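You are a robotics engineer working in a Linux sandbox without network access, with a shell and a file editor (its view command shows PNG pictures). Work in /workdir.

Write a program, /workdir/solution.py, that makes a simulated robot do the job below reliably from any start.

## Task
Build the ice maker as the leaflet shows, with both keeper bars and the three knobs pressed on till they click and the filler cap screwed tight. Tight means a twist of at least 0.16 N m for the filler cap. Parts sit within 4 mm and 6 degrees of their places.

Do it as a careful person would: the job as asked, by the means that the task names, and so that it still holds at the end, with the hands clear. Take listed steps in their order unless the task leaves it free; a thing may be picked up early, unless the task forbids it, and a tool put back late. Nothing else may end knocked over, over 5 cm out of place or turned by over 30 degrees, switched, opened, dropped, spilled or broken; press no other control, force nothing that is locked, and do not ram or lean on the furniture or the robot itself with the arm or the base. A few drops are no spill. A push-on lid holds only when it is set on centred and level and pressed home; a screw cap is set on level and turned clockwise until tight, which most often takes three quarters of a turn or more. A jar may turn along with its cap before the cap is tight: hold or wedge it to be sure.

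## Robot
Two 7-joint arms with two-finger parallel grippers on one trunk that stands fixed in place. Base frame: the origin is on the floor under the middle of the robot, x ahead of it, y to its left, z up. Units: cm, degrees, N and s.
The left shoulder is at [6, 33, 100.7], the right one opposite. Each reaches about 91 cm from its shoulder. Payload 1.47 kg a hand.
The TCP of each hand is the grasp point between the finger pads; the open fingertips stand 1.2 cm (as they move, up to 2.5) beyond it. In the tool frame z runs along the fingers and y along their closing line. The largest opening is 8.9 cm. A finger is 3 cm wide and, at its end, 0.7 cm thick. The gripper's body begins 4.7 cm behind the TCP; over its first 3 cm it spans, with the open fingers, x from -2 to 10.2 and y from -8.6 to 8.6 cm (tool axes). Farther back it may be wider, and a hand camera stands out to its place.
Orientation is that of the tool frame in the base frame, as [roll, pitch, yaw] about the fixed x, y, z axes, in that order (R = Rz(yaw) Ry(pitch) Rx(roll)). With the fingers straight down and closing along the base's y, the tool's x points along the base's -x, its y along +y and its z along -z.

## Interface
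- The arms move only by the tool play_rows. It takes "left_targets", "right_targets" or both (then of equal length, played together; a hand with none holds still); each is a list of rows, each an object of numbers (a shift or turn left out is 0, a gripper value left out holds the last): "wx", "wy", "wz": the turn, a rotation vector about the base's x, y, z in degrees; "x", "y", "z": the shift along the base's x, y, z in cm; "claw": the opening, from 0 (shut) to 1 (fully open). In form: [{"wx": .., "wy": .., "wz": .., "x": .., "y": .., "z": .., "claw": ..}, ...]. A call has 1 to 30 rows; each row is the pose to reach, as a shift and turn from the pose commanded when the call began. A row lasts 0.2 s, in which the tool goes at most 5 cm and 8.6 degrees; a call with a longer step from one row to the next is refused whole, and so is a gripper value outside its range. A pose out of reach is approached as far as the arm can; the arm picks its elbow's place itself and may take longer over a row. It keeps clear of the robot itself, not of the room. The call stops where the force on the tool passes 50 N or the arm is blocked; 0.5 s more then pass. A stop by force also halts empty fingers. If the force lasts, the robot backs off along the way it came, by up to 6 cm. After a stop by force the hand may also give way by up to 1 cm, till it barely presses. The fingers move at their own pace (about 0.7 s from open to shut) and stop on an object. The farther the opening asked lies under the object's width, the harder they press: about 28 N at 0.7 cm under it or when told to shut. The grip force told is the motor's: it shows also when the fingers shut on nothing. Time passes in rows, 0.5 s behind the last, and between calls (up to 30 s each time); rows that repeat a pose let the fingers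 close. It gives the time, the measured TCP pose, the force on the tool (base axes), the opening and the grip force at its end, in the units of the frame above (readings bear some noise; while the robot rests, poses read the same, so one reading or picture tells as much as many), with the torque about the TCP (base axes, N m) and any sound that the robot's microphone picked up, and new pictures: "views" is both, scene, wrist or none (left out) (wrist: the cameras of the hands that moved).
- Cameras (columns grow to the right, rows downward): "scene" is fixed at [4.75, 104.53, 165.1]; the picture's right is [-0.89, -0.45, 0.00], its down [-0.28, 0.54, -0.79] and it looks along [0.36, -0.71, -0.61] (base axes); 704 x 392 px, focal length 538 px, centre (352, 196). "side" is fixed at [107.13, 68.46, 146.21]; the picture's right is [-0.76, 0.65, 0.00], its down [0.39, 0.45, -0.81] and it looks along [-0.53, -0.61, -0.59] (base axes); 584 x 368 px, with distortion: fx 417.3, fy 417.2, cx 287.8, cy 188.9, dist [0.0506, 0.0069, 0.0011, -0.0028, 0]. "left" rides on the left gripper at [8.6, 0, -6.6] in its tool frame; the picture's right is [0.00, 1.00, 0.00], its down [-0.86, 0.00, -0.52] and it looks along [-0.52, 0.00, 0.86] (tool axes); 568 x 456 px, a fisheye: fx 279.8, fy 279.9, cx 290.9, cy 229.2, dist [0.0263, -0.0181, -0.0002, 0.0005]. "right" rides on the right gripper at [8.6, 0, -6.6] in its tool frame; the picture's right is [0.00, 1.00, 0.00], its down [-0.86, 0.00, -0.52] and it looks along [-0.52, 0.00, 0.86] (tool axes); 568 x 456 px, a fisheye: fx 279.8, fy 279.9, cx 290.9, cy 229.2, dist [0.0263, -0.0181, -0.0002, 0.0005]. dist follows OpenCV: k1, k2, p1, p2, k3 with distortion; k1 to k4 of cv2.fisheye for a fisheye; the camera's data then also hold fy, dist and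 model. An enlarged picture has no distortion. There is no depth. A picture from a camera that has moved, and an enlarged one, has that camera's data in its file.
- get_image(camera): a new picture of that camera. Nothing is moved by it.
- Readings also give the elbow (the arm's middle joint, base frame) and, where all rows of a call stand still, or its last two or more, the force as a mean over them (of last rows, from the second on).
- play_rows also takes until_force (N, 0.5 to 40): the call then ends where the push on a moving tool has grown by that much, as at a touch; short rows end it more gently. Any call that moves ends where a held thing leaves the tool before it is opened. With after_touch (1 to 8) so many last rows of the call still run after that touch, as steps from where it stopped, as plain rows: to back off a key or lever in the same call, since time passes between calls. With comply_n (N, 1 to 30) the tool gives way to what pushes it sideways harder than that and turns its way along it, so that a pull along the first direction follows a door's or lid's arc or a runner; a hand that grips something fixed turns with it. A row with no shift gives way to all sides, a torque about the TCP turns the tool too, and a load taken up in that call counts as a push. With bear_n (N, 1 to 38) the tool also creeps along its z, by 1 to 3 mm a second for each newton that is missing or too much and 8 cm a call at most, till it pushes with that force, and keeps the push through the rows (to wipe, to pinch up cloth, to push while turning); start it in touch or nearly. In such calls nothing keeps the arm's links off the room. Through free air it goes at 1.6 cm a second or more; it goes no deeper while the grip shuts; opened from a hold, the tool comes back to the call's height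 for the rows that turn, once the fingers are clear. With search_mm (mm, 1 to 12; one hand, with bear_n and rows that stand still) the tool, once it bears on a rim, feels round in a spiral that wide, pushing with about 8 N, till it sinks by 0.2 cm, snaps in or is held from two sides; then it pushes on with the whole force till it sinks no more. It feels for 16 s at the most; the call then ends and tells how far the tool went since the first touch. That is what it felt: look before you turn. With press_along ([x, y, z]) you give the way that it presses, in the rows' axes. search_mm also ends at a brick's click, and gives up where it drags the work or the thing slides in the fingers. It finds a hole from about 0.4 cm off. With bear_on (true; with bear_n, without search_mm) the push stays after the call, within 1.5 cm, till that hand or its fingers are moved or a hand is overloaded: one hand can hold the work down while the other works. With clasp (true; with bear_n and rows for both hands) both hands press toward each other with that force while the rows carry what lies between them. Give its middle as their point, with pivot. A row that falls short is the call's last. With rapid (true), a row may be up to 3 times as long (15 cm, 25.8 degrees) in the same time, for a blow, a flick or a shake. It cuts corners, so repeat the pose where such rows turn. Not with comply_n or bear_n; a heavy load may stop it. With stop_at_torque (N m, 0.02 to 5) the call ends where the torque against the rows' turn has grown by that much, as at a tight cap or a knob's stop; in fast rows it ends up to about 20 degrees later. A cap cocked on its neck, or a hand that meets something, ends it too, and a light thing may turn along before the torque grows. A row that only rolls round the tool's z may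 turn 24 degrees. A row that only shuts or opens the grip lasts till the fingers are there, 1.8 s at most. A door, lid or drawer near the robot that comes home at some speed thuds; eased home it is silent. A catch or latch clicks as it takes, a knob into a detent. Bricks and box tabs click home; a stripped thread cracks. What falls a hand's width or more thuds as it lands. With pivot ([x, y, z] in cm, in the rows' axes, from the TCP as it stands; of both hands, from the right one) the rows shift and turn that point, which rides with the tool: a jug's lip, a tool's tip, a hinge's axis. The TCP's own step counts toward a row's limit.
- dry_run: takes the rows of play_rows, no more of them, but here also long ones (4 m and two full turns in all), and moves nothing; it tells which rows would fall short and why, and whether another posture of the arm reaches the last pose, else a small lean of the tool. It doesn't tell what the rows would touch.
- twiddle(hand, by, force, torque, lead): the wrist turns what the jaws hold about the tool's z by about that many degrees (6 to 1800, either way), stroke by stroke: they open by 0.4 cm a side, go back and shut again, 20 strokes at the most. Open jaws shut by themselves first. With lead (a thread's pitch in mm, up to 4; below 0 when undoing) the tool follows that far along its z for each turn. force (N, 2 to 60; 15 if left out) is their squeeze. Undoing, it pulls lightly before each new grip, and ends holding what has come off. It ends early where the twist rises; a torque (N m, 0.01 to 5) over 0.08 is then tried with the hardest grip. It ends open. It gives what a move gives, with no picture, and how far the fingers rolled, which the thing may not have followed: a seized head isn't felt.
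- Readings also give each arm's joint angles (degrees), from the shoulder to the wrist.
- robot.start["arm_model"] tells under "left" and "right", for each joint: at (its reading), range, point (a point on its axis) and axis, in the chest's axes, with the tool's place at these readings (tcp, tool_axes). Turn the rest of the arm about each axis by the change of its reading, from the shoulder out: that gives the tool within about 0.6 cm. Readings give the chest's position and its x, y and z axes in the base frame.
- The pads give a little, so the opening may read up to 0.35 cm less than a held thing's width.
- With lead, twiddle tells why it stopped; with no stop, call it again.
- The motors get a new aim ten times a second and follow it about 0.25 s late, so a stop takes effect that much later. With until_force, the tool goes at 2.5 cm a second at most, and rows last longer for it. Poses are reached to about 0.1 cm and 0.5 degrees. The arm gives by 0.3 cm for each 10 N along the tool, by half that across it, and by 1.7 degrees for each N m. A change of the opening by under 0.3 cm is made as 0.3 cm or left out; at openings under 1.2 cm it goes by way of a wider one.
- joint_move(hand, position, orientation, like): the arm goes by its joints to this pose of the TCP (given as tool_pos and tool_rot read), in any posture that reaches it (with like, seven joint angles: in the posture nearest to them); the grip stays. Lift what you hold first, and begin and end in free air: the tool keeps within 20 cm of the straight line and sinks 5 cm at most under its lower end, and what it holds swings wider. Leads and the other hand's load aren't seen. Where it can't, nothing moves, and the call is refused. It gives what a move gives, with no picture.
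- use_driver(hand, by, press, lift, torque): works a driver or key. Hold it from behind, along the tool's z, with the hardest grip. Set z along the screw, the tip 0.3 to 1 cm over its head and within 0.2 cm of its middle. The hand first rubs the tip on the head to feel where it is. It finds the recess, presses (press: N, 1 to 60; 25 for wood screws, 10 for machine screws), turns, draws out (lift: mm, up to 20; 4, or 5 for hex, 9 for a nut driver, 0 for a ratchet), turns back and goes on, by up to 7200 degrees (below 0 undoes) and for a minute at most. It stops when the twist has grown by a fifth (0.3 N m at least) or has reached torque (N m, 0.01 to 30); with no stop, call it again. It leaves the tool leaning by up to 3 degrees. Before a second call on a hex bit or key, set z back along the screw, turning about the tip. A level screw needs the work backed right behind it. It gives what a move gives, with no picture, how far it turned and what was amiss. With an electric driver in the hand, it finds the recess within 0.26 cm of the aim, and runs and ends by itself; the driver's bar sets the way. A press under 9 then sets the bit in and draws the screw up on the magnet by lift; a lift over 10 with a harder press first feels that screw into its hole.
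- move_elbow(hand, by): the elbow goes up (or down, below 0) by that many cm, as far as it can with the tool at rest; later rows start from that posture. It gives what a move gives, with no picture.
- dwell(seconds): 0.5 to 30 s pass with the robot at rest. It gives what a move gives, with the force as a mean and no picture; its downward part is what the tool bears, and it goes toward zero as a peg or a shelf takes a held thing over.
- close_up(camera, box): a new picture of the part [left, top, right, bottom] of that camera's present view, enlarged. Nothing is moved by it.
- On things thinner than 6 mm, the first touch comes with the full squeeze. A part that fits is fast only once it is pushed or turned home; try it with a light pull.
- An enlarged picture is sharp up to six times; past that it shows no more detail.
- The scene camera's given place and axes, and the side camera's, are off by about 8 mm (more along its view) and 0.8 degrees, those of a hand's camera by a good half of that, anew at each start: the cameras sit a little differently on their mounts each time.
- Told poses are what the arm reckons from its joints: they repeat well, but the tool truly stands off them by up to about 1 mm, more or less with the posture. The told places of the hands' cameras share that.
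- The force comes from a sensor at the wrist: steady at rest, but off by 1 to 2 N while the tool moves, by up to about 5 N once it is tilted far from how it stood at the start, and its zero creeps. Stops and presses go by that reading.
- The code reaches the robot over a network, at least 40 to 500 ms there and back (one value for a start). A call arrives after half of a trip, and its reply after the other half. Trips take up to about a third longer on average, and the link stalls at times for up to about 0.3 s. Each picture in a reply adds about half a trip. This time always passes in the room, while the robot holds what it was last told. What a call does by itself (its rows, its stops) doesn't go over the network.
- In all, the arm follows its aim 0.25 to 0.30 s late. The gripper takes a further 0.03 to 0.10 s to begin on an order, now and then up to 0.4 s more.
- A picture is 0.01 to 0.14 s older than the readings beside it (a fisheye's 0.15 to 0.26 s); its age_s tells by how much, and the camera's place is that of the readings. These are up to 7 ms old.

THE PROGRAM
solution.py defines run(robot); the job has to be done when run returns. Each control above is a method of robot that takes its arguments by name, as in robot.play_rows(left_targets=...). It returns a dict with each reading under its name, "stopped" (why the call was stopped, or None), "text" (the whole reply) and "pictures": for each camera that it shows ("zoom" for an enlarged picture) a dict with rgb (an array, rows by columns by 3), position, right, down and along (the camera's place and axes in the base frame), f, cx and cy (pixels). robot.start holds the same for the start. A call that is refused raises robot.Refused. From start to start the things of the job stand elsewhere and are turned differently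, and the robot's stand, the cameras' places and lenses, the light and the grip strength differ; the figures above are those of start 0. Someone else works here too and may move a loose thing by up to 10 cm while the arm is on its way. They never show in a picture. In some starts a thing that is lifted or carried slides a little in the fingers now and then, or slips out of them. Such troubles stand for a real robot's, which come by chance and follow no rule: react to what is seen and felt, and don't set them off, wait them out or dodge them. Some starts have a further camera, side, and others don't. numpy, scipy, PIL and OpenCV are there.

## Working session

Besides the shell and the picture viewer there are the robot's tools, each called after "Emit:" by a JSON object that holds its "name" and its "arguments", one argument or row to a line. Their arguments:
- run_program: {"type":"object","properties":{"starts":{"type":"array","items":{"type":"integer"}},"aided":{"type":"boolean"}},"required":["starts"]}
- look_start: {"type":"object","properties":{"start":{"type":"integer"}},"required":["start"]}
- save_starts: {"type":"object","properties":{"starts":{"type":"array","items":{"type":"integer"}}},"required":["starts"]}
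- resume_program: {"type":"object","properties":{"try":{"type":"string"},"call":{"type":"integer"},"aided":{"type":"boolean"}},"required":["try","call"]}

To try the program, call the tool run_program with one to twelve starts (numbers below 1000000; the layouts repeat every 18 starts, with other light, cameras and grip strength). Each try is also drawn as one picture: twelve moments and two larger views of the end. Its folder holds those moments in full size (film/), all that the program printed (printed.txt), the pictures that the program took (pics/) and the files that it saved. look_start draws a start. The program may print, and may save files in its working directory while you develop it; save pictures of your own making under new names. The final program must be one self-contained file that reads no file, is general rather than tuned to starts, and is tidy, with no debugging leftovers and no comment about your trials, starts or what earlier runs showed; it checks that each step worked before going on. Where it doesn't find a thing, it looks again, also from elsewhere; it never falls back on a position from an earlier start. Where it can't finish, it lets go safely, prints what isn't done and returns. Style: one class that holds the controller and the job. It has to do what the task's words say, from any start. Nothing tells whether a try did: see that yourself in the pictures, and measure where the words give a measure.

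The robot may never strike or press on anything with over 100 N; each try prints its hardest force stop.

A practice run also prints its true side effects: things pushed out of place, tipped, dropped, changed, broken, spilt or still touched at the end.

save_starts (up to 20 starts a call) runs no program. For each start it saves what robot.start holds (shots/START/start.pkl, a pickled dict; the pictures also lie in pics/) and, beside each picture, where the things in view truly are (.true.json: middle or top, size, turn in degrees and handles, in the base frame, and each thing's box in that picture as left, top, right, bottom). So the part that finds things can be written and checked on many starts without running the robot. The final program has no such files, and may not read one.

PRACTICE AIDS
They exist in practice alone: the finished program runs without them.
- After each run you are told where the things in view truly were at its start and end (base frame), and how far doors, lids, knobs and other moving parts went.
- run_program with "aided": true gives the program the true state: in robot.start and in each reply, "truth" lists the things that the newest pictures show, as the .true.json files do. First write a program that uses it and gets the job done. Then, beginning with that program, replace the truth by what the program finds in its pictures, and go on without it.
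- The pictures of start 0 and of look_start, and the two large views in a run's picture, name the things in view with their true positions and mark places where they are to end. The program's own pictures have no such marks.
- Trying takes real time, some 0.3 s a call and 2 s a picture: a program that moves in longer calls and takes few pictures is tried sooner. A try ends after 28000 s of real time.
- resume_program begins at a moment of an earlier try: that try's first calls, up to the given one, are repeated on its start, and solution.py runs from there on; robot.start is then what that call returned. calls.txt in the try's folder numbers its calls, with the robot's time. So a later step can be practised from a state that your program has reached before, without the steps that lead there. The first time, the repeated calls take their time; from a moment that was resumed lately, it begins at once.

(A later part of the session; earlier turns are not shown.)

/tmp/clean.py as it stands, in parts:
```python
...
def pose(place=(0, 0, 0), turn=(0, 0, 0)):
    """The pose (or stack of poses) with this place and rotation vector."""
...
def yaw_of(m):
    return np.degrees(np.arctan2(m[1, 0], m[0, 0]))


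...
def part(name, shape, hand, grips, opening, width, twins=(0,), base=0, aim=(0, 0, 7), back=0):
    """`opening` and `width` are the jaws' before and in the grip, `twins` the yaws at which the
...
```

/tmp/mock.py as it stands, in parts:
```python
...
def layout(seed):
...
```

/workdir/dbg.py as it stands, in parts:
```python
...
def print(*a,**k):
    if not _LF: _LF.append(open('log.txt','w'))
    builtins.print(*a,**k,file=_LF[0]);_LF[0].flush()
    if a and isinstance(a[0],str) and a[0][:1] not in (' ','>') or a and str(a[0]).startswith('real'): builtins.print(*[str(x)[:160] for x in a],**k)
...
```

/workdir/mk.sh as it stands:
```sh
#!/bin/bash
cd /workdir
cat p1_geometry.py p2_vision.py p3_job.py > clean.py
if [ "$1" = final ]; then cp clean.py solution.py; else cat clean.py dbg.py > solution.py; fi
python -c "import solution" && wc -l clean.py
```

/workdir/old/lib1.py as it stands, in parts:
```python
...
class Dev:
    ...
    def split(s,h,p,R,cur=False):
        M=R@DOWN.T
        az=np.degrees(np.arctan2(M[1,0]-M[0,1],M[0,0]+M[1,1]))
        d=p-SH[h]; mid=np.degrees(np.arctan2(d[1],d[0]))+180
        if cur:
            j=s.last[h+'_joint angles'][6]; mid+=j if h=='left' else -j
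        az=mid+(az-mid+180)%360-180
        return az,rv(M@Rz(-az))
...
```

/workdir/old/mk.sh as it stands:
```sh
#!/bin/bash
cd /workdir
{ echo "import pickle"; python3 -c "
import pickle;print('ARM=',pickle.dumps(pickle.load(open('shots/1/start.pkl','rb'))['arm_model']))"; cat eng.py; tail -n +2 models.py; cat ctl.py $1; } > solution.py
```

```bash
cd /workdir; grep "\[" /tmp/m1.txt | cut -c1-250; python mock.py 3 4 -v 2>&1 | grep -n -B12 -A6 "HEMMED" | cut -c1-160 | head -50; python - <<'E'
import sys;sys.argv=['x','0','0']
exec(open('mock.py').read().split('class Robot')[0])
w=layout(3)
for t in w.things: print(t.part.name,t.pose[:3,3].round(1),round(yaw_of(t.pose)))
E
```

```text
3 edge 29 F(49,8,6) ok ['grasp: HEMMED knob [ -6.9 -16.2   2.2] yaw 75', 'knob: hand under table'] 11s
5 edge 41 F(69,12,-96) ok ['carry frame: frame hits cover'] 10s
28 edge 42 F(69,16,12) ok ['push: short right q[-131, -61, 155, 21, 22, 100, -50] at [54.1 13.4 98. ]'] 10s
130-    right [42.5  3.7 85.6] 180 [-69. -72.  87. 109.  73.  87.   2.]
131-   letgo right [42.5  3.7 85.6] 180 [-69. -72.  87. 109.  73.  87.   2.]
132-   letgo right [42.5  3.7 87.4] 180 [-69. -71.  85. 108.  71.  88.   2.]
133-   press right [42.5  3.7 87.4] 180 [-69. -71.  85. 108.  71.  88.   2.]
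134-   press right [42.5  3.7 86.4] 180 [-69. -72.  86. 109.  72.  87.   2.]
135-   press right [42.5  3.7 86. ] 180 [-69. -72.  87. 109.  72.  87.   2.]
136-   press right [42.5  3.7 86.4] 180 [-69. -72.  86. 109.  72.  87.   2.]
137-   press right [42.5  3.7 87.4] 180 [-69. -71.  85. 108.  71.  88.   2.]
138-   hover knob right [42.5  3.7 98. ] 180 [-71. -64.  77.  99.  62.  98.   5.]
139-   hover knob right [33.5 -6.2 85. ] 180 [-70. -51.  93. 122.  54.  93.  -3.]
140-   grasp right [38.6 -6.3 83.5] 180 [-83. -53. 100. 113.  55.  94.  -5.]
141-   grasp right [36.5 -6.2 78. ] 180 [-81. -56. 105. 118.  61.  88.  -7.]
142:   NOTE grasp: HEMMED knob [ -6.9 -16.2   2.2] yaw 75
143-   grasp right [36.5 -6.2 78. ] 180 [-81. -56. 105. 118.  61.  88.  -7.]
144-   knob right [38.6 -6.3 82.5] 180 [-83. -54. 101. 113.  56.  93.  -6.]
145-   carry knob right [ 58.4 -17.8  83.2] -165 [-127.  -65.  113.   71.   48.  102.  -25.]
146-   knob right [ 58.4 -17.8  81.1] -165 [-127.  -67.  114.   72.   49.  100.  -25.]
147-   NOTE knob: hand under table
148-   NOTE knob: hand under table
--
269-   cap left [42.5 10.  90.6] 89 [104.  -9. -70. 131. -11.  53. -51.]
270-   cap left [42.5 10.  90.6] -155 [ 90.  -5. -57. 131.  -6.  52.  62.]
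271-   cap left [42.5 10.  90.6] -155 [ 90.  -5. -57. 131.  -6.  52.  62.]
272-   cap left [42.5 10.  90.6] 89 [104.  -9. -70. 131. -10.  53. -51.]
273-   cap left [42.5 10.  90.6] 89 [104.  -9. -70. 131. -10.  53. -51.]
274-   cap left [42.5 10.  90.6] -155 [ 90.  -5. -57. 131.  -6.  52.  62.]
275-   cap left [42.5 10.  90.6] -155 [ 90.  -5. -57. 131.  -6.  52.  62.]
276-   cap left [42.5 10.  90.6] 122 [ 98.  -7. -65. 131.  -8.  53. -19.]
277-   cap left [42.5 10.  90.6] 122 [ 98.  -7. -65. 131.  -8.  53. -19.]
278-   cap left [42.5 10.  96.6] 122 [ 96. -15. -60. 124. -14.  64. -14.]
279-   park left [42.5 10.  98. ] 122 [ 96. -16. -58. 123. -14.  66. -14.]
280-   park left [ 42.  42. 104.] -180 [ 19. -24. -27. 126. -11.  76.  -4.]
281:3 edge 29 F(49,8,6) ok ['grasp: HEMMED knob [ -6.9 -16.2   2.2] yaw 75', 'knob: hand under table'] 11s
frame [48.5  7.9 74. ] 6
drawer [41.  43.6 74.8] -99
cover [60.4 38.9 74.8] -1
tray [ 57.5 -26.8  74.8] -91
tray [ 57.5 -18.   74.8] 95
tray [57.5 -9.2 74.8] -92
keeper bar [ 46.  -18.   74.8] -88
keeper bar [ 41.8 -18.   74.8] -91
knob [35.6 -6.2 76.2] 75
knob [ 35.6 -11.8  76.2] -92
knob [ 35.6 -17.4  76.2] -88
strainer [ 35.9 -23.   74.8] 0
filler cap [ 35.9 -29.4  74.8] 0
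```

```bash
cd /workdir; sed -i "s/^P_DROP=.*/P_DROP={};P_AIM={};LATE=.55/" dbg.py; ./mk.sh; python -c "import solution"
```

```text
1805 clean.py
```

Emit:
{"name": "run_program", "arguments": {
  "starts": [105,108,109,110,111,112,113,114,115,116,117,118],
  "aided": true
}}

```text
start 105: the program ran to its end; ended at 1157 s after 551 calls; force stops 0; side effects: none; picture: runs/026_start105/film.png
truly, at the start (base frame, cm): ice maker frame middle [56.2, 13.3, 80.0], turned 90.0 degrees; ice drawer middle [37.2, 46.1, 77.0], turned 82.0 degrees; ice tray middle [58.0, -8.7, 76.5], turned -87.0 degrees; ice tray middle [58.5, -17.5, 76.5], turned -87.0 degrees; ice tray middle [58.9, -26.3, 76.5], turned -87.0 degrees; ice maker cover middle [61.9, 39.1, 76.7], turned 83.0 degrees; water strainer middle [37.1, -23.7, 76.3], turned -87.0 degrees; keeper bar middle [47.0, -18.1, 75.4], turned -87.0 degrees; keeper bar middle [41.6, -11.4, 75.4], turned 92.0 degrees; twist knob middle [35.9, -6.9, 76.2], turned -87.0 degrees; twist knob middle [36.2, -12.5, 76.2], turned -87.0 degrees; twist knob middle [36.5, -18.1, 76.2], turned -87.0 degrees; filler cap middle [37.5, -30.1, 76.3], turned -87.0 degrees; ice maker parts board middle [50.3, -18.0, 74.5], turned -87.0 degrees
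truly, at the end (base frame, cm): ice maker frame middle [43.6, 11.9, 80.0], turned 1.0 degrees; ice drawer middle [43.5, 11.1, 76.7], turned 0.0 degrees; ice tray middle [50.2, 10.8, 82.3], turned 1.0 degrees; ice tray middle [43.6, 10.8, 82.3], turned 1.0 degrees; ice tray middle [37.0, 10.7, 82.3], turned 1.0 degrees; ice maker cover middle [43.7, 11.8, 86.2], turned 1.0 degrees; water strainer middle [43.7, 11.8, 88.2], turned -57.0 degrees; keeper bar middle [43.5, 18.2, 83.8], turned -179.0 degrees; keeper bar middle [43.7, 5.6, 83.8], turned 1.0 degrees; twist knob middle [50.3, 3.3, 82.4], turned -179.0 degrees; twist knob middle [43.7, 3.2, 82.4], turned 1.0 degrees; twist knob middle [37.1, 3.2, 82.4], turned 1.0 degrees; filler cap middle [43.7, 11.8, 88.8], turned 132.0 degrees; ice maker top board middle [50.0, 42.6, 74.4], turned -95.0 degrees; ice maker parts board middle [50.3, -18.0, 74.5], turned -87.0 degrees
moving the frame: it is not where it was
knob: stopped in row 12 (right hand): the held thing left the tool; the commanded pose is now the measured one
knob: stopped in row 13 (right hand): the held thing left the tool; the commanded pose is now the measured one
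cover: stopped in row 6 (left hand): the held thing left the tool; the commanded pose is now the measured one
The ice maker is built.
real 2155 s, cpu 206 s, pictures 76, calls 551

start 108: the program ran to its end; ended at 858 s after 438 calls; force stops 0; side effects: none; picture: runs/026_start108/film.png
truly, at the start (base frame, cm): ice maker frame middle [63.7, 5.3, 80.0], turned -37.0 degrees; ice drawer middle [58.3, 41.4, 77.0], turned -98.0 degrees; ice tray middle [73.1, -14.2, 76.5], turned -90.0 degrees; ice tray middle [73.1, -23.0, 76.5], turned -90.0 degrees; ice tray middle [73.2, -31.8, 76.5], turned -90.0 degrees; ice maker cover middle [73.4, 32.4, 76.8], turned -99.0 degrees; water strainer middle [47.2, -27.4, 75.9], turned -172.0 degrees; keeper bar middle [61.6, -23.0, 75.4], turned -90.0 degrees; keeper bar middle [57.4, -23.0, 75.4], turned -90.0 degrees; twist knob middle [51.2, -11.2, 76.2], turned -90.0 degrees; twist knob middle [51.2, -16.8, 76.2], turned -90.0 degrees; twist knob middle [51.2, -22.4, 76.2], turned -90.0 degrees; filler cap middle [47.7, -35.5, 76.1], turned 9.0 degrees; ice maker parts board middle [65.0, -23.0, 74.5], turned -90.0 degrees; ice maker top board middle [64.6, 33.8, 74.4], turned -99.0 degrees
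truly, at the end (base frame, cm): ice maker frame middle [58.0, 5.7, 80.0], turned 1.0 degrees; ice drawer middle [58.0, 4.8, 76.7], turned 0.0 degrees; ice tray middle [51.4, 4.5, 82.3], turned 1.0 degrees; ice tray middle [64.6, 4.7, 82.3], turned 1.0 degrees; ice tray middle [58.0, 4.6, 82.3], turned 1.0 degrees; ice maker cover middle [58.1, 5.6, 86.2], turned -179.0 degrees; water strainer middle [58.1, 5.7, 88.2], turned -139.0 degrees; keeper bar middle [57.9, 12.0, 83.8], turned -179.0 degrees; keeper bar middle [58.1, -0.6, 83.8], turned -179.0 degrees; twist knob middle [64.7, -2.9, 82.4], turned 1.0 degrees; twist knob middle [58.1, -3.0, 82.4], turned 1.0 degrees; twist knob middle [51.5, -3.1, 82.4], turned 1.0 degrees; filler cap middle [58.1, 5.6, 88.8], turned -132.0 degrees; ice maker top board middle [64.6, 33.8, 74.4], turned -99.0 degrees; ice maker parts board middle [65.0, -23.0, 74.5], turned -90.0 degrees; lemon curd jar middle [51.5, 73.5, 76.1], turned -90.0 degrees
tray: the fingers met something
The ice maker is built.
real 1701 s, cpu 109 s, pictures 56, calls 438

start 109: the program ran to its end; ended at 826 s after 427 calls; force stops 0; side effects: none; picture: runs/026_start109/film.png
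truly, at the start (base frame, cm): ice maker frame middle [51.2, 10.7, 80.0], turned -25.0 degrees; ice drawer middle [41.3, 43.6, 77.0], turned 98.0 degrees; ice tray middle [58.1, -9.2, 76.5], turned -90.0 degrees; ice tray middle [58.1, -18.0, 76.5], turned -90.0 degrees; ice tray middle [58.2, -26.8, 76.5], turned -90.0 degrees; ice maker cover middle [59.6, 35.6, 76.8], turned -95.0 degrees; water strainer middle [36.5, -23.0, 76.3], turned -90.0 degrees; keeper bar middle [46.6, -18.0, 75.4], turned -90.0 degrees; keeper bar middle [42.4, -18.0, 75.4], turned -90.0 degrees; twist knob middle [36.2, -6.2, 76.2], turned -90.0 degrees; twist knob middle [36.2, -11.8, 76.2], turned -90.0 degrees; twist knob middle [36.2, -17.4, 76.2], turned -90.0 degrees; filler cap middle [35.0, -29.8, 76.3], turned -170.0 degrees; ice maker parts board middle [50.0, -18.0, 74.5], turned -90.0 degrees; ice maker leaflet middle [83.5, 14.9, 87.3], turned -95.0 degrees; ice maker top board middle [50.7, 36.4, 74.4], turned -95.0 degrees
truly, at the end (base frame, cm): ice maker frame middle [43.4, 10.2, 80.0], turned 1.0 degrees; ice drawer middle [43.4, 9.4, 76.7], turned 1.0 degrees; ice tray middle [50.0, 9.3, 82.3], turned 1.0 degrees; ice tray middle [43.4, 9.2, 82.3], turned 1.0 degrees; ice tray middle [36.8, 9.0, 82.3], turned 1.0 degrees; ice maker cover middle [43.5, 10.1, 86.2], turned -179.0 degrees; water strainer middle [43.5, 10.1, 88.2], turned -60.0 degrees; keeper bar middle [43.2, 16.5, 83.8], turned -179.0 degrees; keeper bar middle [43.5, 3.9, 83.8], turned -179.0 degrees; twist knob middle [50.1, 1.7, 82.4], turned 1.0 degrees; twist knob middle [43.5, 1.6, 82.4], turned 1.0 degrees; twist knob middle [36.9, 1.4, 82.4], turned 1.0 degrees; filler cap middle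 [43.5, 10.1, 88.8], turned 50.0 degrees; ice maker top board middle [50.7, 36.4, 74.4], turned -95.0 degrees; ice maker parts board middle [50.0, -18.0, 74.5], turned -90.0 degrees
moving the frame: it is not where it was
The ice maker is built.
real 1611 s, cpu 78 s, pictures 54, calls 427

start 110: the program ran to its end; ended at 820 s after 415 calls; force stops 0; side effects: none; picture: runs/026_start110/film.png
truly, at the start (base frame, cm): ice maker frame middle [65.1, 5.7, 80.0], turned -12.0 degrees; ice drawer middle [53.5, 36.0, 77.0], turned -91.0 degrees; ice tray middle [73.1, -13.7, 76.5], turned -89.0 degrees; ice tray middle [73.3, -22.5, 76.5], turned -89.0 degrees; ice tray middle [73.4, -31.3, 76.5], turned -89.0 degrees; ice maker cover middle [73.6, 31.8, 76.8], turned 94.0 degrees; water strainer middle [51.7, -27.8, 76.3], turned -89.0 degrees; keeper bar middle [61.7, -22.6, 75.4], turned -89.0 degrees; keeper bar middle [57.5, -22.7, 75.4], turned -89.0 degrees; twist knob middle [51.2, -11.0, 76.2], turned -89.0 degrees; twist knob middle [51.2, -16.6, 76.2], turned -89.0 degrees; twist knob middle [51.3, -22.2, 76.2], turned -89.0 degrees; filler cap middle [48.5, -35.5, 76.1], turned 174.0 degrees; ice maker parts board middle [65.1, -22.6, 74.5], turned -89.0 degrees; ice maker top board middle [62.5, 35.8, 74.4], turned -91.0 degrees
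truly, at the end (base frame, cm): ice maker frame middle [59.1, 6.1, 80.0], turned 1.0 degrees; ice drawer middle [58.9, 5.3, 76.7], turned 1.0 degrees; ice tray middle [65.6, 5.1, 82.3], turned 1.0 degrees; ice tray middle [59.1, 5.0, 82.3], turned 1.0 degrees; ice tray middle [52.5, 4.9, 82.3], turned 1.0 degrees; ice maker cover middle [59.1, 6.0, 86.2], turned 1.0 degrees; water strainer middle [59.2, 5.9, 88.2], turned -59.0 degrees; keeper bar middle [59.0, 12.4, 83.8], turned -179.0 degrees; keeper bar middle [59.2, -0.2, 83.8], turned -179.0 degrees; twist knob middle [65.7, -2.5, 82.4], turned 1.0 degrees; twist knob middle [59.1, -2.6, 82.4], turned 1.0 degrees; twist knob middle [52.5, -2.7, 82.4], turned 1.0 degrees; filler cap middle [59.1, 6.0, 88.8], turned 33.0 degrees; ice maker top board middle [62.5, 35.8, 74.4], turned -91.0 degrees; ice maker parts board middle [65.1, -22.6, 74.5], turned -89.0 degrees; lemon curd jar middle [51.5, 73.5, 76.1], turned -90.0 degrees
The ice maker is built.
real 1626 s, cpu 74 s, pictures 51, calls 415

start 111: the program ran to its end; ended at 789 s after 341 calls; force stops 0; side effects: none; picture: runs/026_start111/film.png
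truly, at the start (base frame, cm): ice maker frame middle [54.8, 4.9, 80.0], turned -1.0 degrees; ice drawer middle [47.3, 34.0, 77.0], turned -93.0 degrees; ice tray middle [63.1, -14.2, 76.5], turned -90.0 degrees; ice tray middle [63.1, -23.0, 76.5], turned -90.0 degrees; ice tray middle [63.2, -31.8, 76.5], turned -90.0 degrees; ice maker cover middle [65.2, 33.0, 76.8], turned -93.0 degrees; water strainer middle [41.5, -28.0, 76.3], turned -90.0 degrees; keeper bar middle [51.6, -23.0, 75.4], turned -90.0 degrees; keeper bar middle [47.4, -23.0, 75.4], turned -90.0 degrees; twist knob middle [41.2, -11.2, 76.2], turned -90.0 degrees; twist knob middle [41.2, -16.8, 76.2], turned -90.0 degrees; twist knob middle [41.2, -22.4, 76.2], turned -90.0 degrees; filler cap middle [41.5, -34.4, 76.3], turned -90.0 degrees; ice maker parts board middle [55.0, -23.0, 74.5], turned -90.0 degrees
truly, at the end (base frame, cm): ice maker frame middle [47.2, 7.4, 80.0], turned 0.0 degrees; ice drawer middle [47.1, 6.6, 76.7], turned 0.0 degrees; ice tray middle [53.9, 6.2, 82.3], turned 1.0 degrees; ice tray middle [47.2, 6.3, 82.3], turned 0.0 degrees; ice tray middle [40.7, 6.0, 82.3], turned 0.0 degrees; ice maker cover middle [65.2, 33.0, 76.8], turned -93.0 degrees; water strainer middle [41.5, -28.0, 76.3], turned -90.0 degrees; keeper bar middle [47.2, 13.7, 83.8], turned -180.0 degrees; keeper bar middle [47.3, -5.2, 74.6], turned -176.0 degrees; twist knob middle [41.2, -11.2, 76.2], turned -90.0 degrees; twist knob middle [41.2, -16.8, 76.2], turned -90.0 degrees; twist knob middle [41.2, -22.4, 76.2], turned -90.0 degrees; filler cap middle [41.5, -34.4, 76.3], turned -90.0 degrees; ice maker parts board middle [55.0, -23.0, 74.5], turned -90.0 degrees; ice maker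 top board middle [56.3, 33.5, 74.4], turned -93.0 degrees; lemon curd jar middle [41.5, 73.5, 76.1], turned -90.0 degrees
keeper bar: stopped in row 28 (right hand): the held thing left the tool; the commanded pose is now the measured one
keeper bar: the grip missed
keeper bar: the grip missed
keeper bar: the fingers met something
keeper bar: the fingers met something
keeper bar: the fingers met something
keeper bar: the fingers met something
keeper bar: the grip missed
keeper bar: the fingers met something
keeper bar: the grip missed
Stopped: keeper bar has failed too often
Not done: keeper bar, knob, cover, strainer, filler cap, screwing the cap tight
real 1548 s, cpu 319 s, pictures 65, calls 341

start 112: the program ran to its end; ended at 828 s after 457 calls; force stops 0; side effects: none; picture: runs/026_start112/film.png
truly, at the start (base frame, cm): ice maker frame middle [64.6, 16.3, 80.0], turned -4.0 degrees; ice drawer middle [51.4, 43.9, 77.0], turned -100.0 degrees; ice tray middle [68.1, -9.2, 76.5], turned -90.0 degrees; ice tray middle [68.1, -18.0, 76.5], turned -90.0 degrees; ice tray middle [68.2, -26.8, 76.5], turned -90.0 degrees; ice maker cover middle [69.1, 40.8, 76.8], turned -100.0 degrees; water strainer middle [46.5, -23.0, 76.3], turned -90.0 degrees; keeper bar middle [56.6, -18.0, 75.4], turned -90.0 degrees; keeper bar middle [52.8, -8.6, 75.4], turned -94.0 degrees; twist knob middle [46.2, -6.2, 76.2], turned -90.0 degrees; twist knob middle [46.2, -11.8, 76.2], turned -90.0 degrees; twist knob middle [46.2, -17.4, 76.2], turned -90.0 degrees; filler cap middle [46.5, -29.4, 76.3], turned -90.0 degrees
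truly, at the end (base frame, cm): ice maker frame middle [52.1, 16.5, 80.0], turned 3.0 degrees; ice drawer middle [52.2, 15.7, 76.7], turned 3.0 degrees; ice tray middle [58.7, 15.8, 82.3], turned 4.0 degrees; ice tray middle [52.1, 15.4, 82.3], turned 3.0 degrees; ice tray middle [45.6, 15.0, 82.3], turned 3.0 degrees; ice maker cover middle [52.2, 16.4, 86.2], turned -177.0 degrees; water strainer middle [52.2, 16.3, 88.2], turned -65.0 degrees; keeper bar middle [52.5, 10.2, 83.8], turned -176.0 degrees; keeper bar middle [51.7, 22.7, 83.8], turned -176.0 degrees; twist knob middle [59.2, 8.2, 82.4], turned 4.0 degrees; twist knob middle [52.6, 7.8, 82.4], turned 3.0 degrees; twist knob middle [46.0, 7.4, 82.4], turned 3.0 degrees; filler cap middle [52.2, 16.4, 88.8], turned 129.0 degrees; ice maker top board middle [60.3, 42.3, 74.4], turned -100.0 degrees; ice maker parts board middle [60.0, -18.0, 74.5], turned -90.0 degrees
tray: stopped in row 5 (right hand): the held thing left the tool; the commanded pose is now the measured one
The ice maker is built.
real 1703 s, cpu 127 s, pictures 59, calls 457

start 113: the program ran to its end; ended at 778 s after 441 calls; force stops 0; side effects: none; picture: runs/026_start113/film.png
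truly, at the start (base frame, cm): ice maker frame middle [58.6, 8.7, 80.0], turned 85.0 degrees; ice drawer middle [46.5, 35.7, 77.0], turned -90.0 degrees; ice tray middle [63.1, -9.2, 76.5], turned -90.0 degrees; ice tray middle [63.1, -18.0, 76.5], turned -90.0 degrees; ice tray middle [63.2, -26.8, 76.5], turned -90.0 degrees; ice maker cover middle [67.5, 33.7, 76.8], turned -90.0 degrees; water strainer middle [41.5, -23.0, 76.3], turned -90.0 degrees; keeper bar middle [51.6, -18.0, 75.4], turned -90.0 degrees; keeper bar middle [48.1, -25.5, 75.4], turned -85.0 degrees; twist knob middle [41.2, -6.2, 76.2], turned -90.0 degrees; twist knob middle [41.2, -11.8, 76.2], turned -90.0 degrees; twist knob middle [41.2, -17.4, 76.2], turned -90.0 degrees; filler cap middle [41.5, -29.4, 76.3], turned -90.0 degrees; ice maker parts board middle [55.0, -18.0, 74.5], turned -90.0 degrees
truly, at the end (base frame, cm): ice maker frame middle [47.8, 10.3, 80.0], turned 1.0 degrees; ice drawer middle [47.9, 9.6, 76.7], turned 1.0 degrees; ice tray middle [54.4, 9.4, 82.3], turned 1.0 degrees; ice tray middle [47.8, 9.3, 82.3], turned 1.0 degrees; ice tray middle [41.2, 9.1, 82.3], turned 1.0 degrees; ice maker cover middle [47.9, 10.3, 86.2], turned -179.0 degrees; water strainer middle [47.9, 10.3, 88.2], turned -59.0 degrees; keeper bar middle [47.7, 16.6, 83.8], turned -179.0 degrees; keeper bar middle [47.9, 4.0, 83.8], turned -179.0 degrees; twist knob middle [41.3, 1.5, 82.4], turned 1.0 degrees; twist knob middle [47.9, 1.7, 82.4], turned 1.0 degrees; twist knob middle [54.5, 1.8, 82.4], turned 1.0 degrees; filler cap middle [47.9, 10.3, 88.8], turned 128.0 degrees; ice maker parts board middle [55.0, -18.0, 74.5], turned -90.0 degrees; ice maker top board middle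 [58.6, 33.7, 74.4], turned -90.0 degrees
The ice maker is built.
real 1605 s, cpu 85 s, pictures 57, calls 441

start 114: the program did not end by itself; ended at 627 s after 333 calls; force stops 0; side effects: ice cover is still touched; picture: runs/026_start114/film.png
truly, at the start (base frame, cm): ice maker frame middle [62.6, 9.7, 80.0], turned -18.0 degrees; ice drawer middle [53.2, 41.0, 77.0], turned -91.0 degrees; ice tray middle [67.7, -9.0, 76.5], turned -87.0 degrees; ice tray middle [68.2, -17.8, 76.5], turned -87.0 degrees; ice tray middle [68.7, -26.5, 76.5], turned -87.0 degrees; ice maker cover middle [71.1, 40.7, 76.8], turned -91.0 degrees; water strainer middle [46.9, -24.0, 76.3], turned -87.0 degrees; keeper bar middle [56.7, -18.4, 75.4], turned -87.0 degrees; keeper bar middle [52.5, -18.7, 75.4], turned -87.0 degrees; twist knob middle [45.7, -7.2, 76.2], turned -87.0 degrees; twist knob middle [46.0, -12.8, 76.2], turned -87.0 degrees; twist knob middle [46.3, -18.4, 76.2], turned -87.0 degrees; filler cap middle [47.3, -30.4, 76.3], turned -87.0 degrees; ice maker parts board middle [60.1, -18.2, 74.5], turned -87.0 degrees; ice maker top board middle [62.2, 40.9, 74.4], turned -91.0 degrees
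truly, at the end (base frame, cm): ice maker frame middle [52.8, 9.4, 80.0], turned 2.0 degrees; ice drawer middle [52.9, 8.6, 76.7], turned 1.0 degrees; ice tray middle [59.4, 8.5, 82.3], turned 2.0 degrees; ice tray middle [52.8, 8.3, 82.3], turned 2.0 degrees; ice tray middle [46.2, 8.2, 82.3], turned 1.0 degrees; ice maker cover middle [52.5, 15.5, 93.3], turned -178.0 degrees; water strainer middle [46.9, -24.0, 76.3], turned -87.0 degrees; keeper bar middle [52.6, 15.7, 83.8], turned -178.0 degrees; keeper bar middle [53.0, 3.1, 83.8], turned -178.0 degrees; twist knob middle [59.6, 1.0, 82.4], turned 2.0 degrees; twist knob middle [53.0, 0.8, 82.4], turned 2.0 degrees; twist knob middle [46.4, 0.6, 82.4], turned 1.0 degrees; filler cap middle [47.3, -30.4, 76.3], turned -87.0 degrees; ice maker top board middle [62.2, 40.9, 74.4], turned -91.0 degrees; ice maker parts board middle [60.1, -18.2, 74.5], turned -87.0 degrees; ice maker leaflet middle [93.8, 4.3, 87.3], turned -88.0 degrees

start 115: the program ran to its end; ended at 784 s after 421 calls; force stops 0; side effects: none; picture: runs/026_start115/film.png
truly, at the start (base frame, cm): ice maker frame middle [71.9, 2.6, 80.0], turned -37.0 degrees; ice drawer middle [55.1, 29.8, 77.0], turned -87.0 degrees; ice tray middle [71.8, -18.9, 76.5], turned -86.0 degrees; ice tray middle [72.4, -27.6, 76.5], turned -86.0 degrees; ice tray middle [73.0, -36.4, 76.5], turned -86.0 degrees; ice maker cover middle [73.0, 30.7, 76.8], turned -87.0 degrees; water strainer middle [51.1, -34.0, 76.3], turned -86.0 degrees; keeper bar middle [60.9, -28.4, 75.4], turned -86.0 degrees; keeper bar middle [56.7, -28.6, 75.4], turned -86.0 degrees; twist knob middle [49.8, -17.3, 76.2], turned -86.0 degrees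; twist knob middle [50.1, -22.8, 76.2], turned -86.0 degrees; twist knob middle [50.5, -28.4, 76.2], turned -86.0 degrees; filler cap middle [47.4, -40.4, 76.1], turned 14.0 degrees; ice maker top board middle [64.1, 30.3, 74.4], turned -87.0 degrees; ice maker parts board middle [64.3, -28.2, 74.5], turned -86.0 degrees
truly, at the end (base frame, cm): ice maker frame middle [58.4, -0.1, 80.0], turned 1.0 degrees; ice drawer middle [58.3, -0.9, 76.7], turned 1.0 degrees; ice tray middle [64.9, -1.1, 82.3], turned 1.0 degrees; ice tray middle [58.4, -1.2, 82.3], turned 1.0 degrees; ice tray middle [51.8, -1.4, 82.3], turned 1.0 degrees; ice maker cover middle [58.5, -0.2, 86.2], turned -179.0 degrees; water strainer middle [58.6, -0.2, 88.2], turned -55.0 degrees; keeper bar middle [58.2, 6.2, 83.8], turned -178.0 degrees; keeper bar middle [58.5, -6.4, 83.8], turned -178.0 degrees; twist knob middle [65.1, -8.7, 82.4], turned 1.0 degrees; twist knob middle [58.6, -8.8, 82.4], turned 1.0 degrees; twist knob middle [51.9, -8.9, 82.4], turned 1.0 degrees; filler cap middle [58.5, -0.2, 88.8], turned -96.0 degrees; ice maker parts board middle [64.3, -28.2, 74.5], turned -86.0 degrees; ice maker top board middle [64.1, 30.3, 74.4], turned -87.0 degrees; lemon curd jar middle [51.5, 68.5, 76.1], turned -90.0 degrees
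The ice maker is built.
real 1606 s, cpu 76 s, pictures 53, calls 421

start 116: the program ran to its end; ended at 928 s after 425 calls; force stops 0; side effects: none; picture: runs/026_start116/film.png
truly, at the start (base frame, cm): ice maker frame middle [60.6, 9.5, 80.0], turned 94.0 degrees; ice drawer middle [52.9, 41.2, 77.0], turned 175.0 degrees; ice tray middle [68.1, -9.2, 76.5], turned -90.0 degrees; ice tray middle [68.1, -18.0, 76.5], turned -90.0 degrees; ice tray middle [68.2, -26.8, 76.5], turned -90.0 degrees; ice maker cover middle [71.6, 38.4, 76.8], turned -95.0 degrees; water strainer middle [46.5, -23.0, 76.3], turned -90.0 degrees; keeper bar middle [56.6, -18.0, 75.4], turned -90.0 degrees; keeper bar middle [52.4, -18.0, 75.4], turned -90.0 degrees; twist knob middle [46.2, -6.2, 76.2], turned -90.0 degrees; twist knob middle [46.2, -11.8, 76.2], turned -90.0 degrees; twist knob middle [46.2, -17.4, 76.2], turned -90.0 degrees; filler cap middle [46.5, -29.4, 76.3], turned -90.0 degrees
truly, at the end (base frame, cm): ice maker frame middle [53.3, 10.3, 80.0], turned 1.0 degrees; ice drawer middle [53.2, 9.5, 76.7], turned 1.0 degrees; ice tray middle [59.9, 9.4, 82.3], turned 1.0 degrees; ice tray middle [53.3, 9.2, 82.3], turned 1.0 degrees; ice tray middle [46.7, 9.1, 82.3], turned 1.0 degrees; ice maker cover middle [53.4, 10.2, 86.2], turned -179.0 degrees; water strainer middle [53.5, 10.3, 88.2], turned -60.0 degrees; keeper bar middle [53.2, 16.6, 83.8], turned -179.0 degrees; keeper bar middle [53.4, 4.0, 83.8], turned -179.0 degrees; twist knob middle [60.1, 1.8, 82.4], turned 1.0 degrees; twist knob middle [53.4, 1.7, 82.4], turned 1.0 degrees; twist knob middle [46.9, 1.5, 82.4], turned 1.0 degrees; filler cap middle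 [53.4, 10.2, 88.8], turned 129.0 degrees; ice maker top board middle [62.7, 39.2, 74.4], turned -95.0 degrees; ice maker parts board middle [60.0, -18.0, 74.5], turned -90.0 degrees
The ice maker is built.
real 1715 s, cpu 80 s, pictures 53, calls 425

start 117: the program ran to its end; ended at 897 s after 445 calls; force stops 0; side effects: none; picture: runs/026_start117/film.png
truly, at the start (base frame, cm): ice maker frame middle [68.5, 12.5, 80.0], turned -48.0 degrees; ice drawer middle [56.5, 43.0, 77.0], turned 80.0 degrees; ice tray middle [72.2, -8.9, 76.5], turned -90.0 degrees; ice tray middle [72.3, -17.7, 76.5], turned -90.0 degrees; ice tray middle [72.3, -26.5, 76.5], turned -90.0 degrees; ice maker cover middle [76.1, 40.7, 76.8], turned -93.0 degrees; water strainer middle [50.7, -22.8, 76.3], turned -90.0 degrees; keeper bar middle [60.7, -17.7, 75.4], turned -90.0 degrees; keeper bar middle [56.5, -17.8, 75.4], turned -90.0 degrees; twist knob middle [50.2, -6.0, 76.2], turned -90.0 degrees; twist knob middle [50.3, -11.6, 76.2], turned -90.0 degrees; twist knob middle [50.3, -17.2, 76.2], turned -90.0 degrees; filler cap middle [50.7, -29.2, 76.3], turned -90.0 degrees; ice maker parts board middle [64.1, -17.7, 74.5], turned -90.0 degrees
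truly, at the end (base frame, cm): ice maker frame middle [56.6, 10.7, 80.0], turned 2.0 degrees; ice drawer middle [56.4, 9.9, 76.7], turned 2.0 degrees; ice tray middle [63.2, 9.9, 82.3], turned 2.0 degrees; ice tray middle [56.6, 9.6, 82.3], turned 2.0 degrees; ice tray middle [50.0, 9.4, 82.3], turned 2.0 degrees; ice maker cover middle [56.7, 10.6, 86.2], turned -178.0 degrees; water strainer middle [56.7, 10.6, 88.2], turned -59.0 degrees; keeper bar middle [56.3, 17.0, 83.8], turned -178.0 degrees; keeper bar middle [56.8, 4.4, 83.8], turned -178.0 degrees; twist knob middle [63.5, 2.3, 82.4], turned 2.0 degrees; twist knob middle [56.9, 2.1, 82.4], turned 2.0 degrees; twist knob middle [50.3, 1.8, 82.4], turned 2.0 degrees; filler cap middle [56.7, 10.6, 88.8], turned 131.0 degrees; ice maker parts board middle [64.1, -17.7, 74.5], turned -90.0 degrees; ice maker top board middle [67.3, 41.2, 74.4], turned -93.0 degrees
The ice maker is built.
real 1744 s, cpu 79 s, pictures 56, calls 445

start 118: the program did not end by itself; ended at 693 s after 377 calls; force stops 0; side effects: none; picture: runs/026_start118/film.png
truly, at the start (base frame, cm): ice maker frame middle [66.9, 12.3, 80.0], turned -85.0 degrees; ice drawer middle [54.0, 41.8, 77.0], turned 83.0 degrees; ice tray middle [71.4, -9.0, 76.5], turned -87.0 degrees; ice tray middle [71.9, -17.8, 76.5], turned -87.0 degrees; ice tray middle [72.4, -26.6, 76.5], turned -87.0 degrees; ice maker cover middle [74.8, 37.3, 76.8], turned -89.0 degrees; water strainer middle [50.6, -24.0, 76.3], turned -87.0 degrees; keeper bar middle [60.4, -18.4, 75.4], turned -87.0 degrees; keeper bar middle [56.2, -18.6, 75.4], turned -87.0 degrees; twist knob middle [49.4, -7.2, 76.2], turned -87.0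 degrees; twist knob middle [49.7, -12.8, 76.2], turned -87.0 degrees; twist knob middle [50.0, -18.4, 76.2], turned -87.0 degrees; filler cap middle [50.9, -30.3, 76.3], turned -87.0 degrees; ice maker parts board middle [63.8, -18.2, 74.5], turned -87.0 degrees
truly, at the end (base frame, cm): ice maker frame middle [57.2, 10.1, 80.0], turned 2.0 degrees; ice drawer middle [57.1, 9.2, 76.7], turned 1.0 degrees; ice tray middle [63.8, 9.2, 82.3], turned 2.0 degrees; ice tray middle [57.2, 9.0, 82.3], turned 1.0 degrees; ice tray middle [50.6, 8.9, 82.3], turned 1.0 degrees; ice maker cover middle [57.2, 10.1, 86.2], turned -178.0 degrees; water strainer middle [50.6, -24.0, 76.3], turned -87.0 degrees; keeper bar middle [57.0, 16.4, 83.8], turned -179.0 degrees; keeper bar middle [57.3, 3.8, 83.8], turned -178.0 degrees; twist knob middle [50.8, 1.3, 82.4], turned 1.0 degrees; twist knob middle [64.0, 1.6, 82.4], turned 2.0 degrees; twist knob middle [57.4, 1.5, 82.4], turned 1.0 degrees; filler cap middle [50.9, -30.3, 76.3], turned -87.0 degrees; ice maker top board middle [65.8, 40.1, 74.4], turned -100.0 degrees; ice maker parts board middle [63.8, -18.2, 74.5], turned -87.0 degrees; ice maker leaflet middle [99.8, 7.0, 87.3], turned -100.0 degrees
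```

```bash
cd /workdir; for s in 114 118; do ls -la runs/026_start$s | head -20 | cut -c20-; tail -5 runs/026_start$s/printed.txt; tail -6 runs/026_start$s/log.txt | cut -c1-250; tail -3 runs/026_start$s/calls.txt | cut -c1-200; done; free -m; dmesg 2>/dev/null | tail -5; cat /sys/fs/cgroup/memory.events /sys/fs/cgroup/memory.max /sys/fs/cgroup/memory.peak 2>/dev/null; df -h /workdir /tmp
```

```text
 agent    4096 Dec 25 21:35 .
 agent    4096 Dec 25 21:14 ..
 agent    7154 Jan  1  1970 calls.txt
 agent    4096 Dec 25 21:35 film
 agent 1360983 Jan  1  1970 film.png
 agent   67703 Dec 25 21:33 log.txt
 agent    1543 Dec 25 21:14 map.png
 agent    4096 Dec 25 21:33 pics
 agent       0 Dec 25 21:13 printed.txt
 agent   98230 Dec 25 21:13 solution.py
   c329 play_ l [71.12, 40.78, 79.26] [-179.7, 0.2, -0.9] F[0.1, 0.2, 0.7] T[-0.03, 0.01, 0.01] w6.47 q[-20, 49, 19, 75, -17, 58, 1] e[40, 115] t618 {'until_force': 5} 
   c330 play_ l [71.18, 40.72, 79.46] [-179.8, -0.1, -0.9] F[-0.6, -1.0, 3.7] T[-0.08, 0.05, 0.04] w4.20 q[-20, 49, 19, 75, -17, 57, 1] e[40, 115] t620  
   c331 play_ l [52.51, 15.55, 95.61] [-179.7, -0.2, -88.5] F[-0.3, 0.2, -1.0] T[-0.03, -0.05, 0.0] w4.20 q[-34, 10, 58, 112, -9, 62, -60] e[33, 129] t626  
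> aim [0.0, 0.0, 10.2, 0]
   c332 play_ l [52.5, 15.49, 95.76] [-180.0, 0.3, -88.5] F[0.2, 0.4, -0.4] T[-0.05, 0.03, 0.0] w4.20 q[-33, 10, 57, 111, -10, 63, -60] e[33, 129] t627 {'until_force': 6} 
    truth#49 [('cover', [52.5, 15.5, 93.3], -178.0, 0), ('bar', [52.6, 15.7, 83.8], -178.0, 0)]
331 626.0 s play_rows
332 627.2 s play_rows
333 627.3 s close_up

 agent    4096 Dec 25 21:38 .
 agent    4096 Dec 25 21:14 ..
 agent    8122 Jan  1  1970 calls.txt
 agent    4096 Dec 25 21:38 film
 agent 1376029 Jan  1  1970 film.png
 agent   76794 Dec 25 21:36 log.txt
 agent    1527 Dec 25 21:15 map.png
 agent    4096 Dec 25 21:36 pics
 agent       0 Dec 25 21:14 printed.txt
 agent   98230 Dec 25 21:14 solution.py
   c375 play_ l [57.13, 10.13, 93.88] [-179.8, -0.1, -88.3] F[0.0, 0.0, 0.2] T[0.0, -0.01, 0.0] w6.54 q[-14, 24, 46, 97, -19, 65, -51] e[33, 125] t692  
   c376 play_ l [57.04, 13.12, 95.78] [-179.7, 0.3, -88.5] F[0.3, 0.3, 0.0] T[-0.03, 0.04, 0.0] w6.54 q[-19, 21, 47, 98, -16, 67, -55] e[33, 126] t693  
    truth#55 [('frame', [57.2, 10.1, 80.0], 2.0, 0), ('tray', [57.2, 9.0, 82.3], 1.0, 90), ('cover', [57.2, 10.1, 86.2], -178.0, 0), ('bar', [57.0, 16.4, 83.8], -179.0, 0), ('bar', [57.3, 3.8, 83.8], -178.0, 0)]
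> check_seat  cover [0.0, 0.0, 10.2, 0]
    fit asm None
    fit#55 cover at [57.12, 10.08, 84.19] [0.0, 0.1, 1.8] moved [0.02, -0.04, -0.06] [0.0, 0.1, 0.1] a0.93 n330 t1.00 k1.0 s1.30
375 691.6 s play_rows
376 692.6 s play_rows
377 692.7 s close_up
               total        used        free      shared  buff/cache   available
Mem:            3984         392        3373          13         449        3592
Swap:              0           0           0
Filesystem      Size  Used Avail Use% Mounted on
/dev/vda        252G  6.1G   76G   8% /
/dev/vda        252G  6.1G   76G   8% /
```

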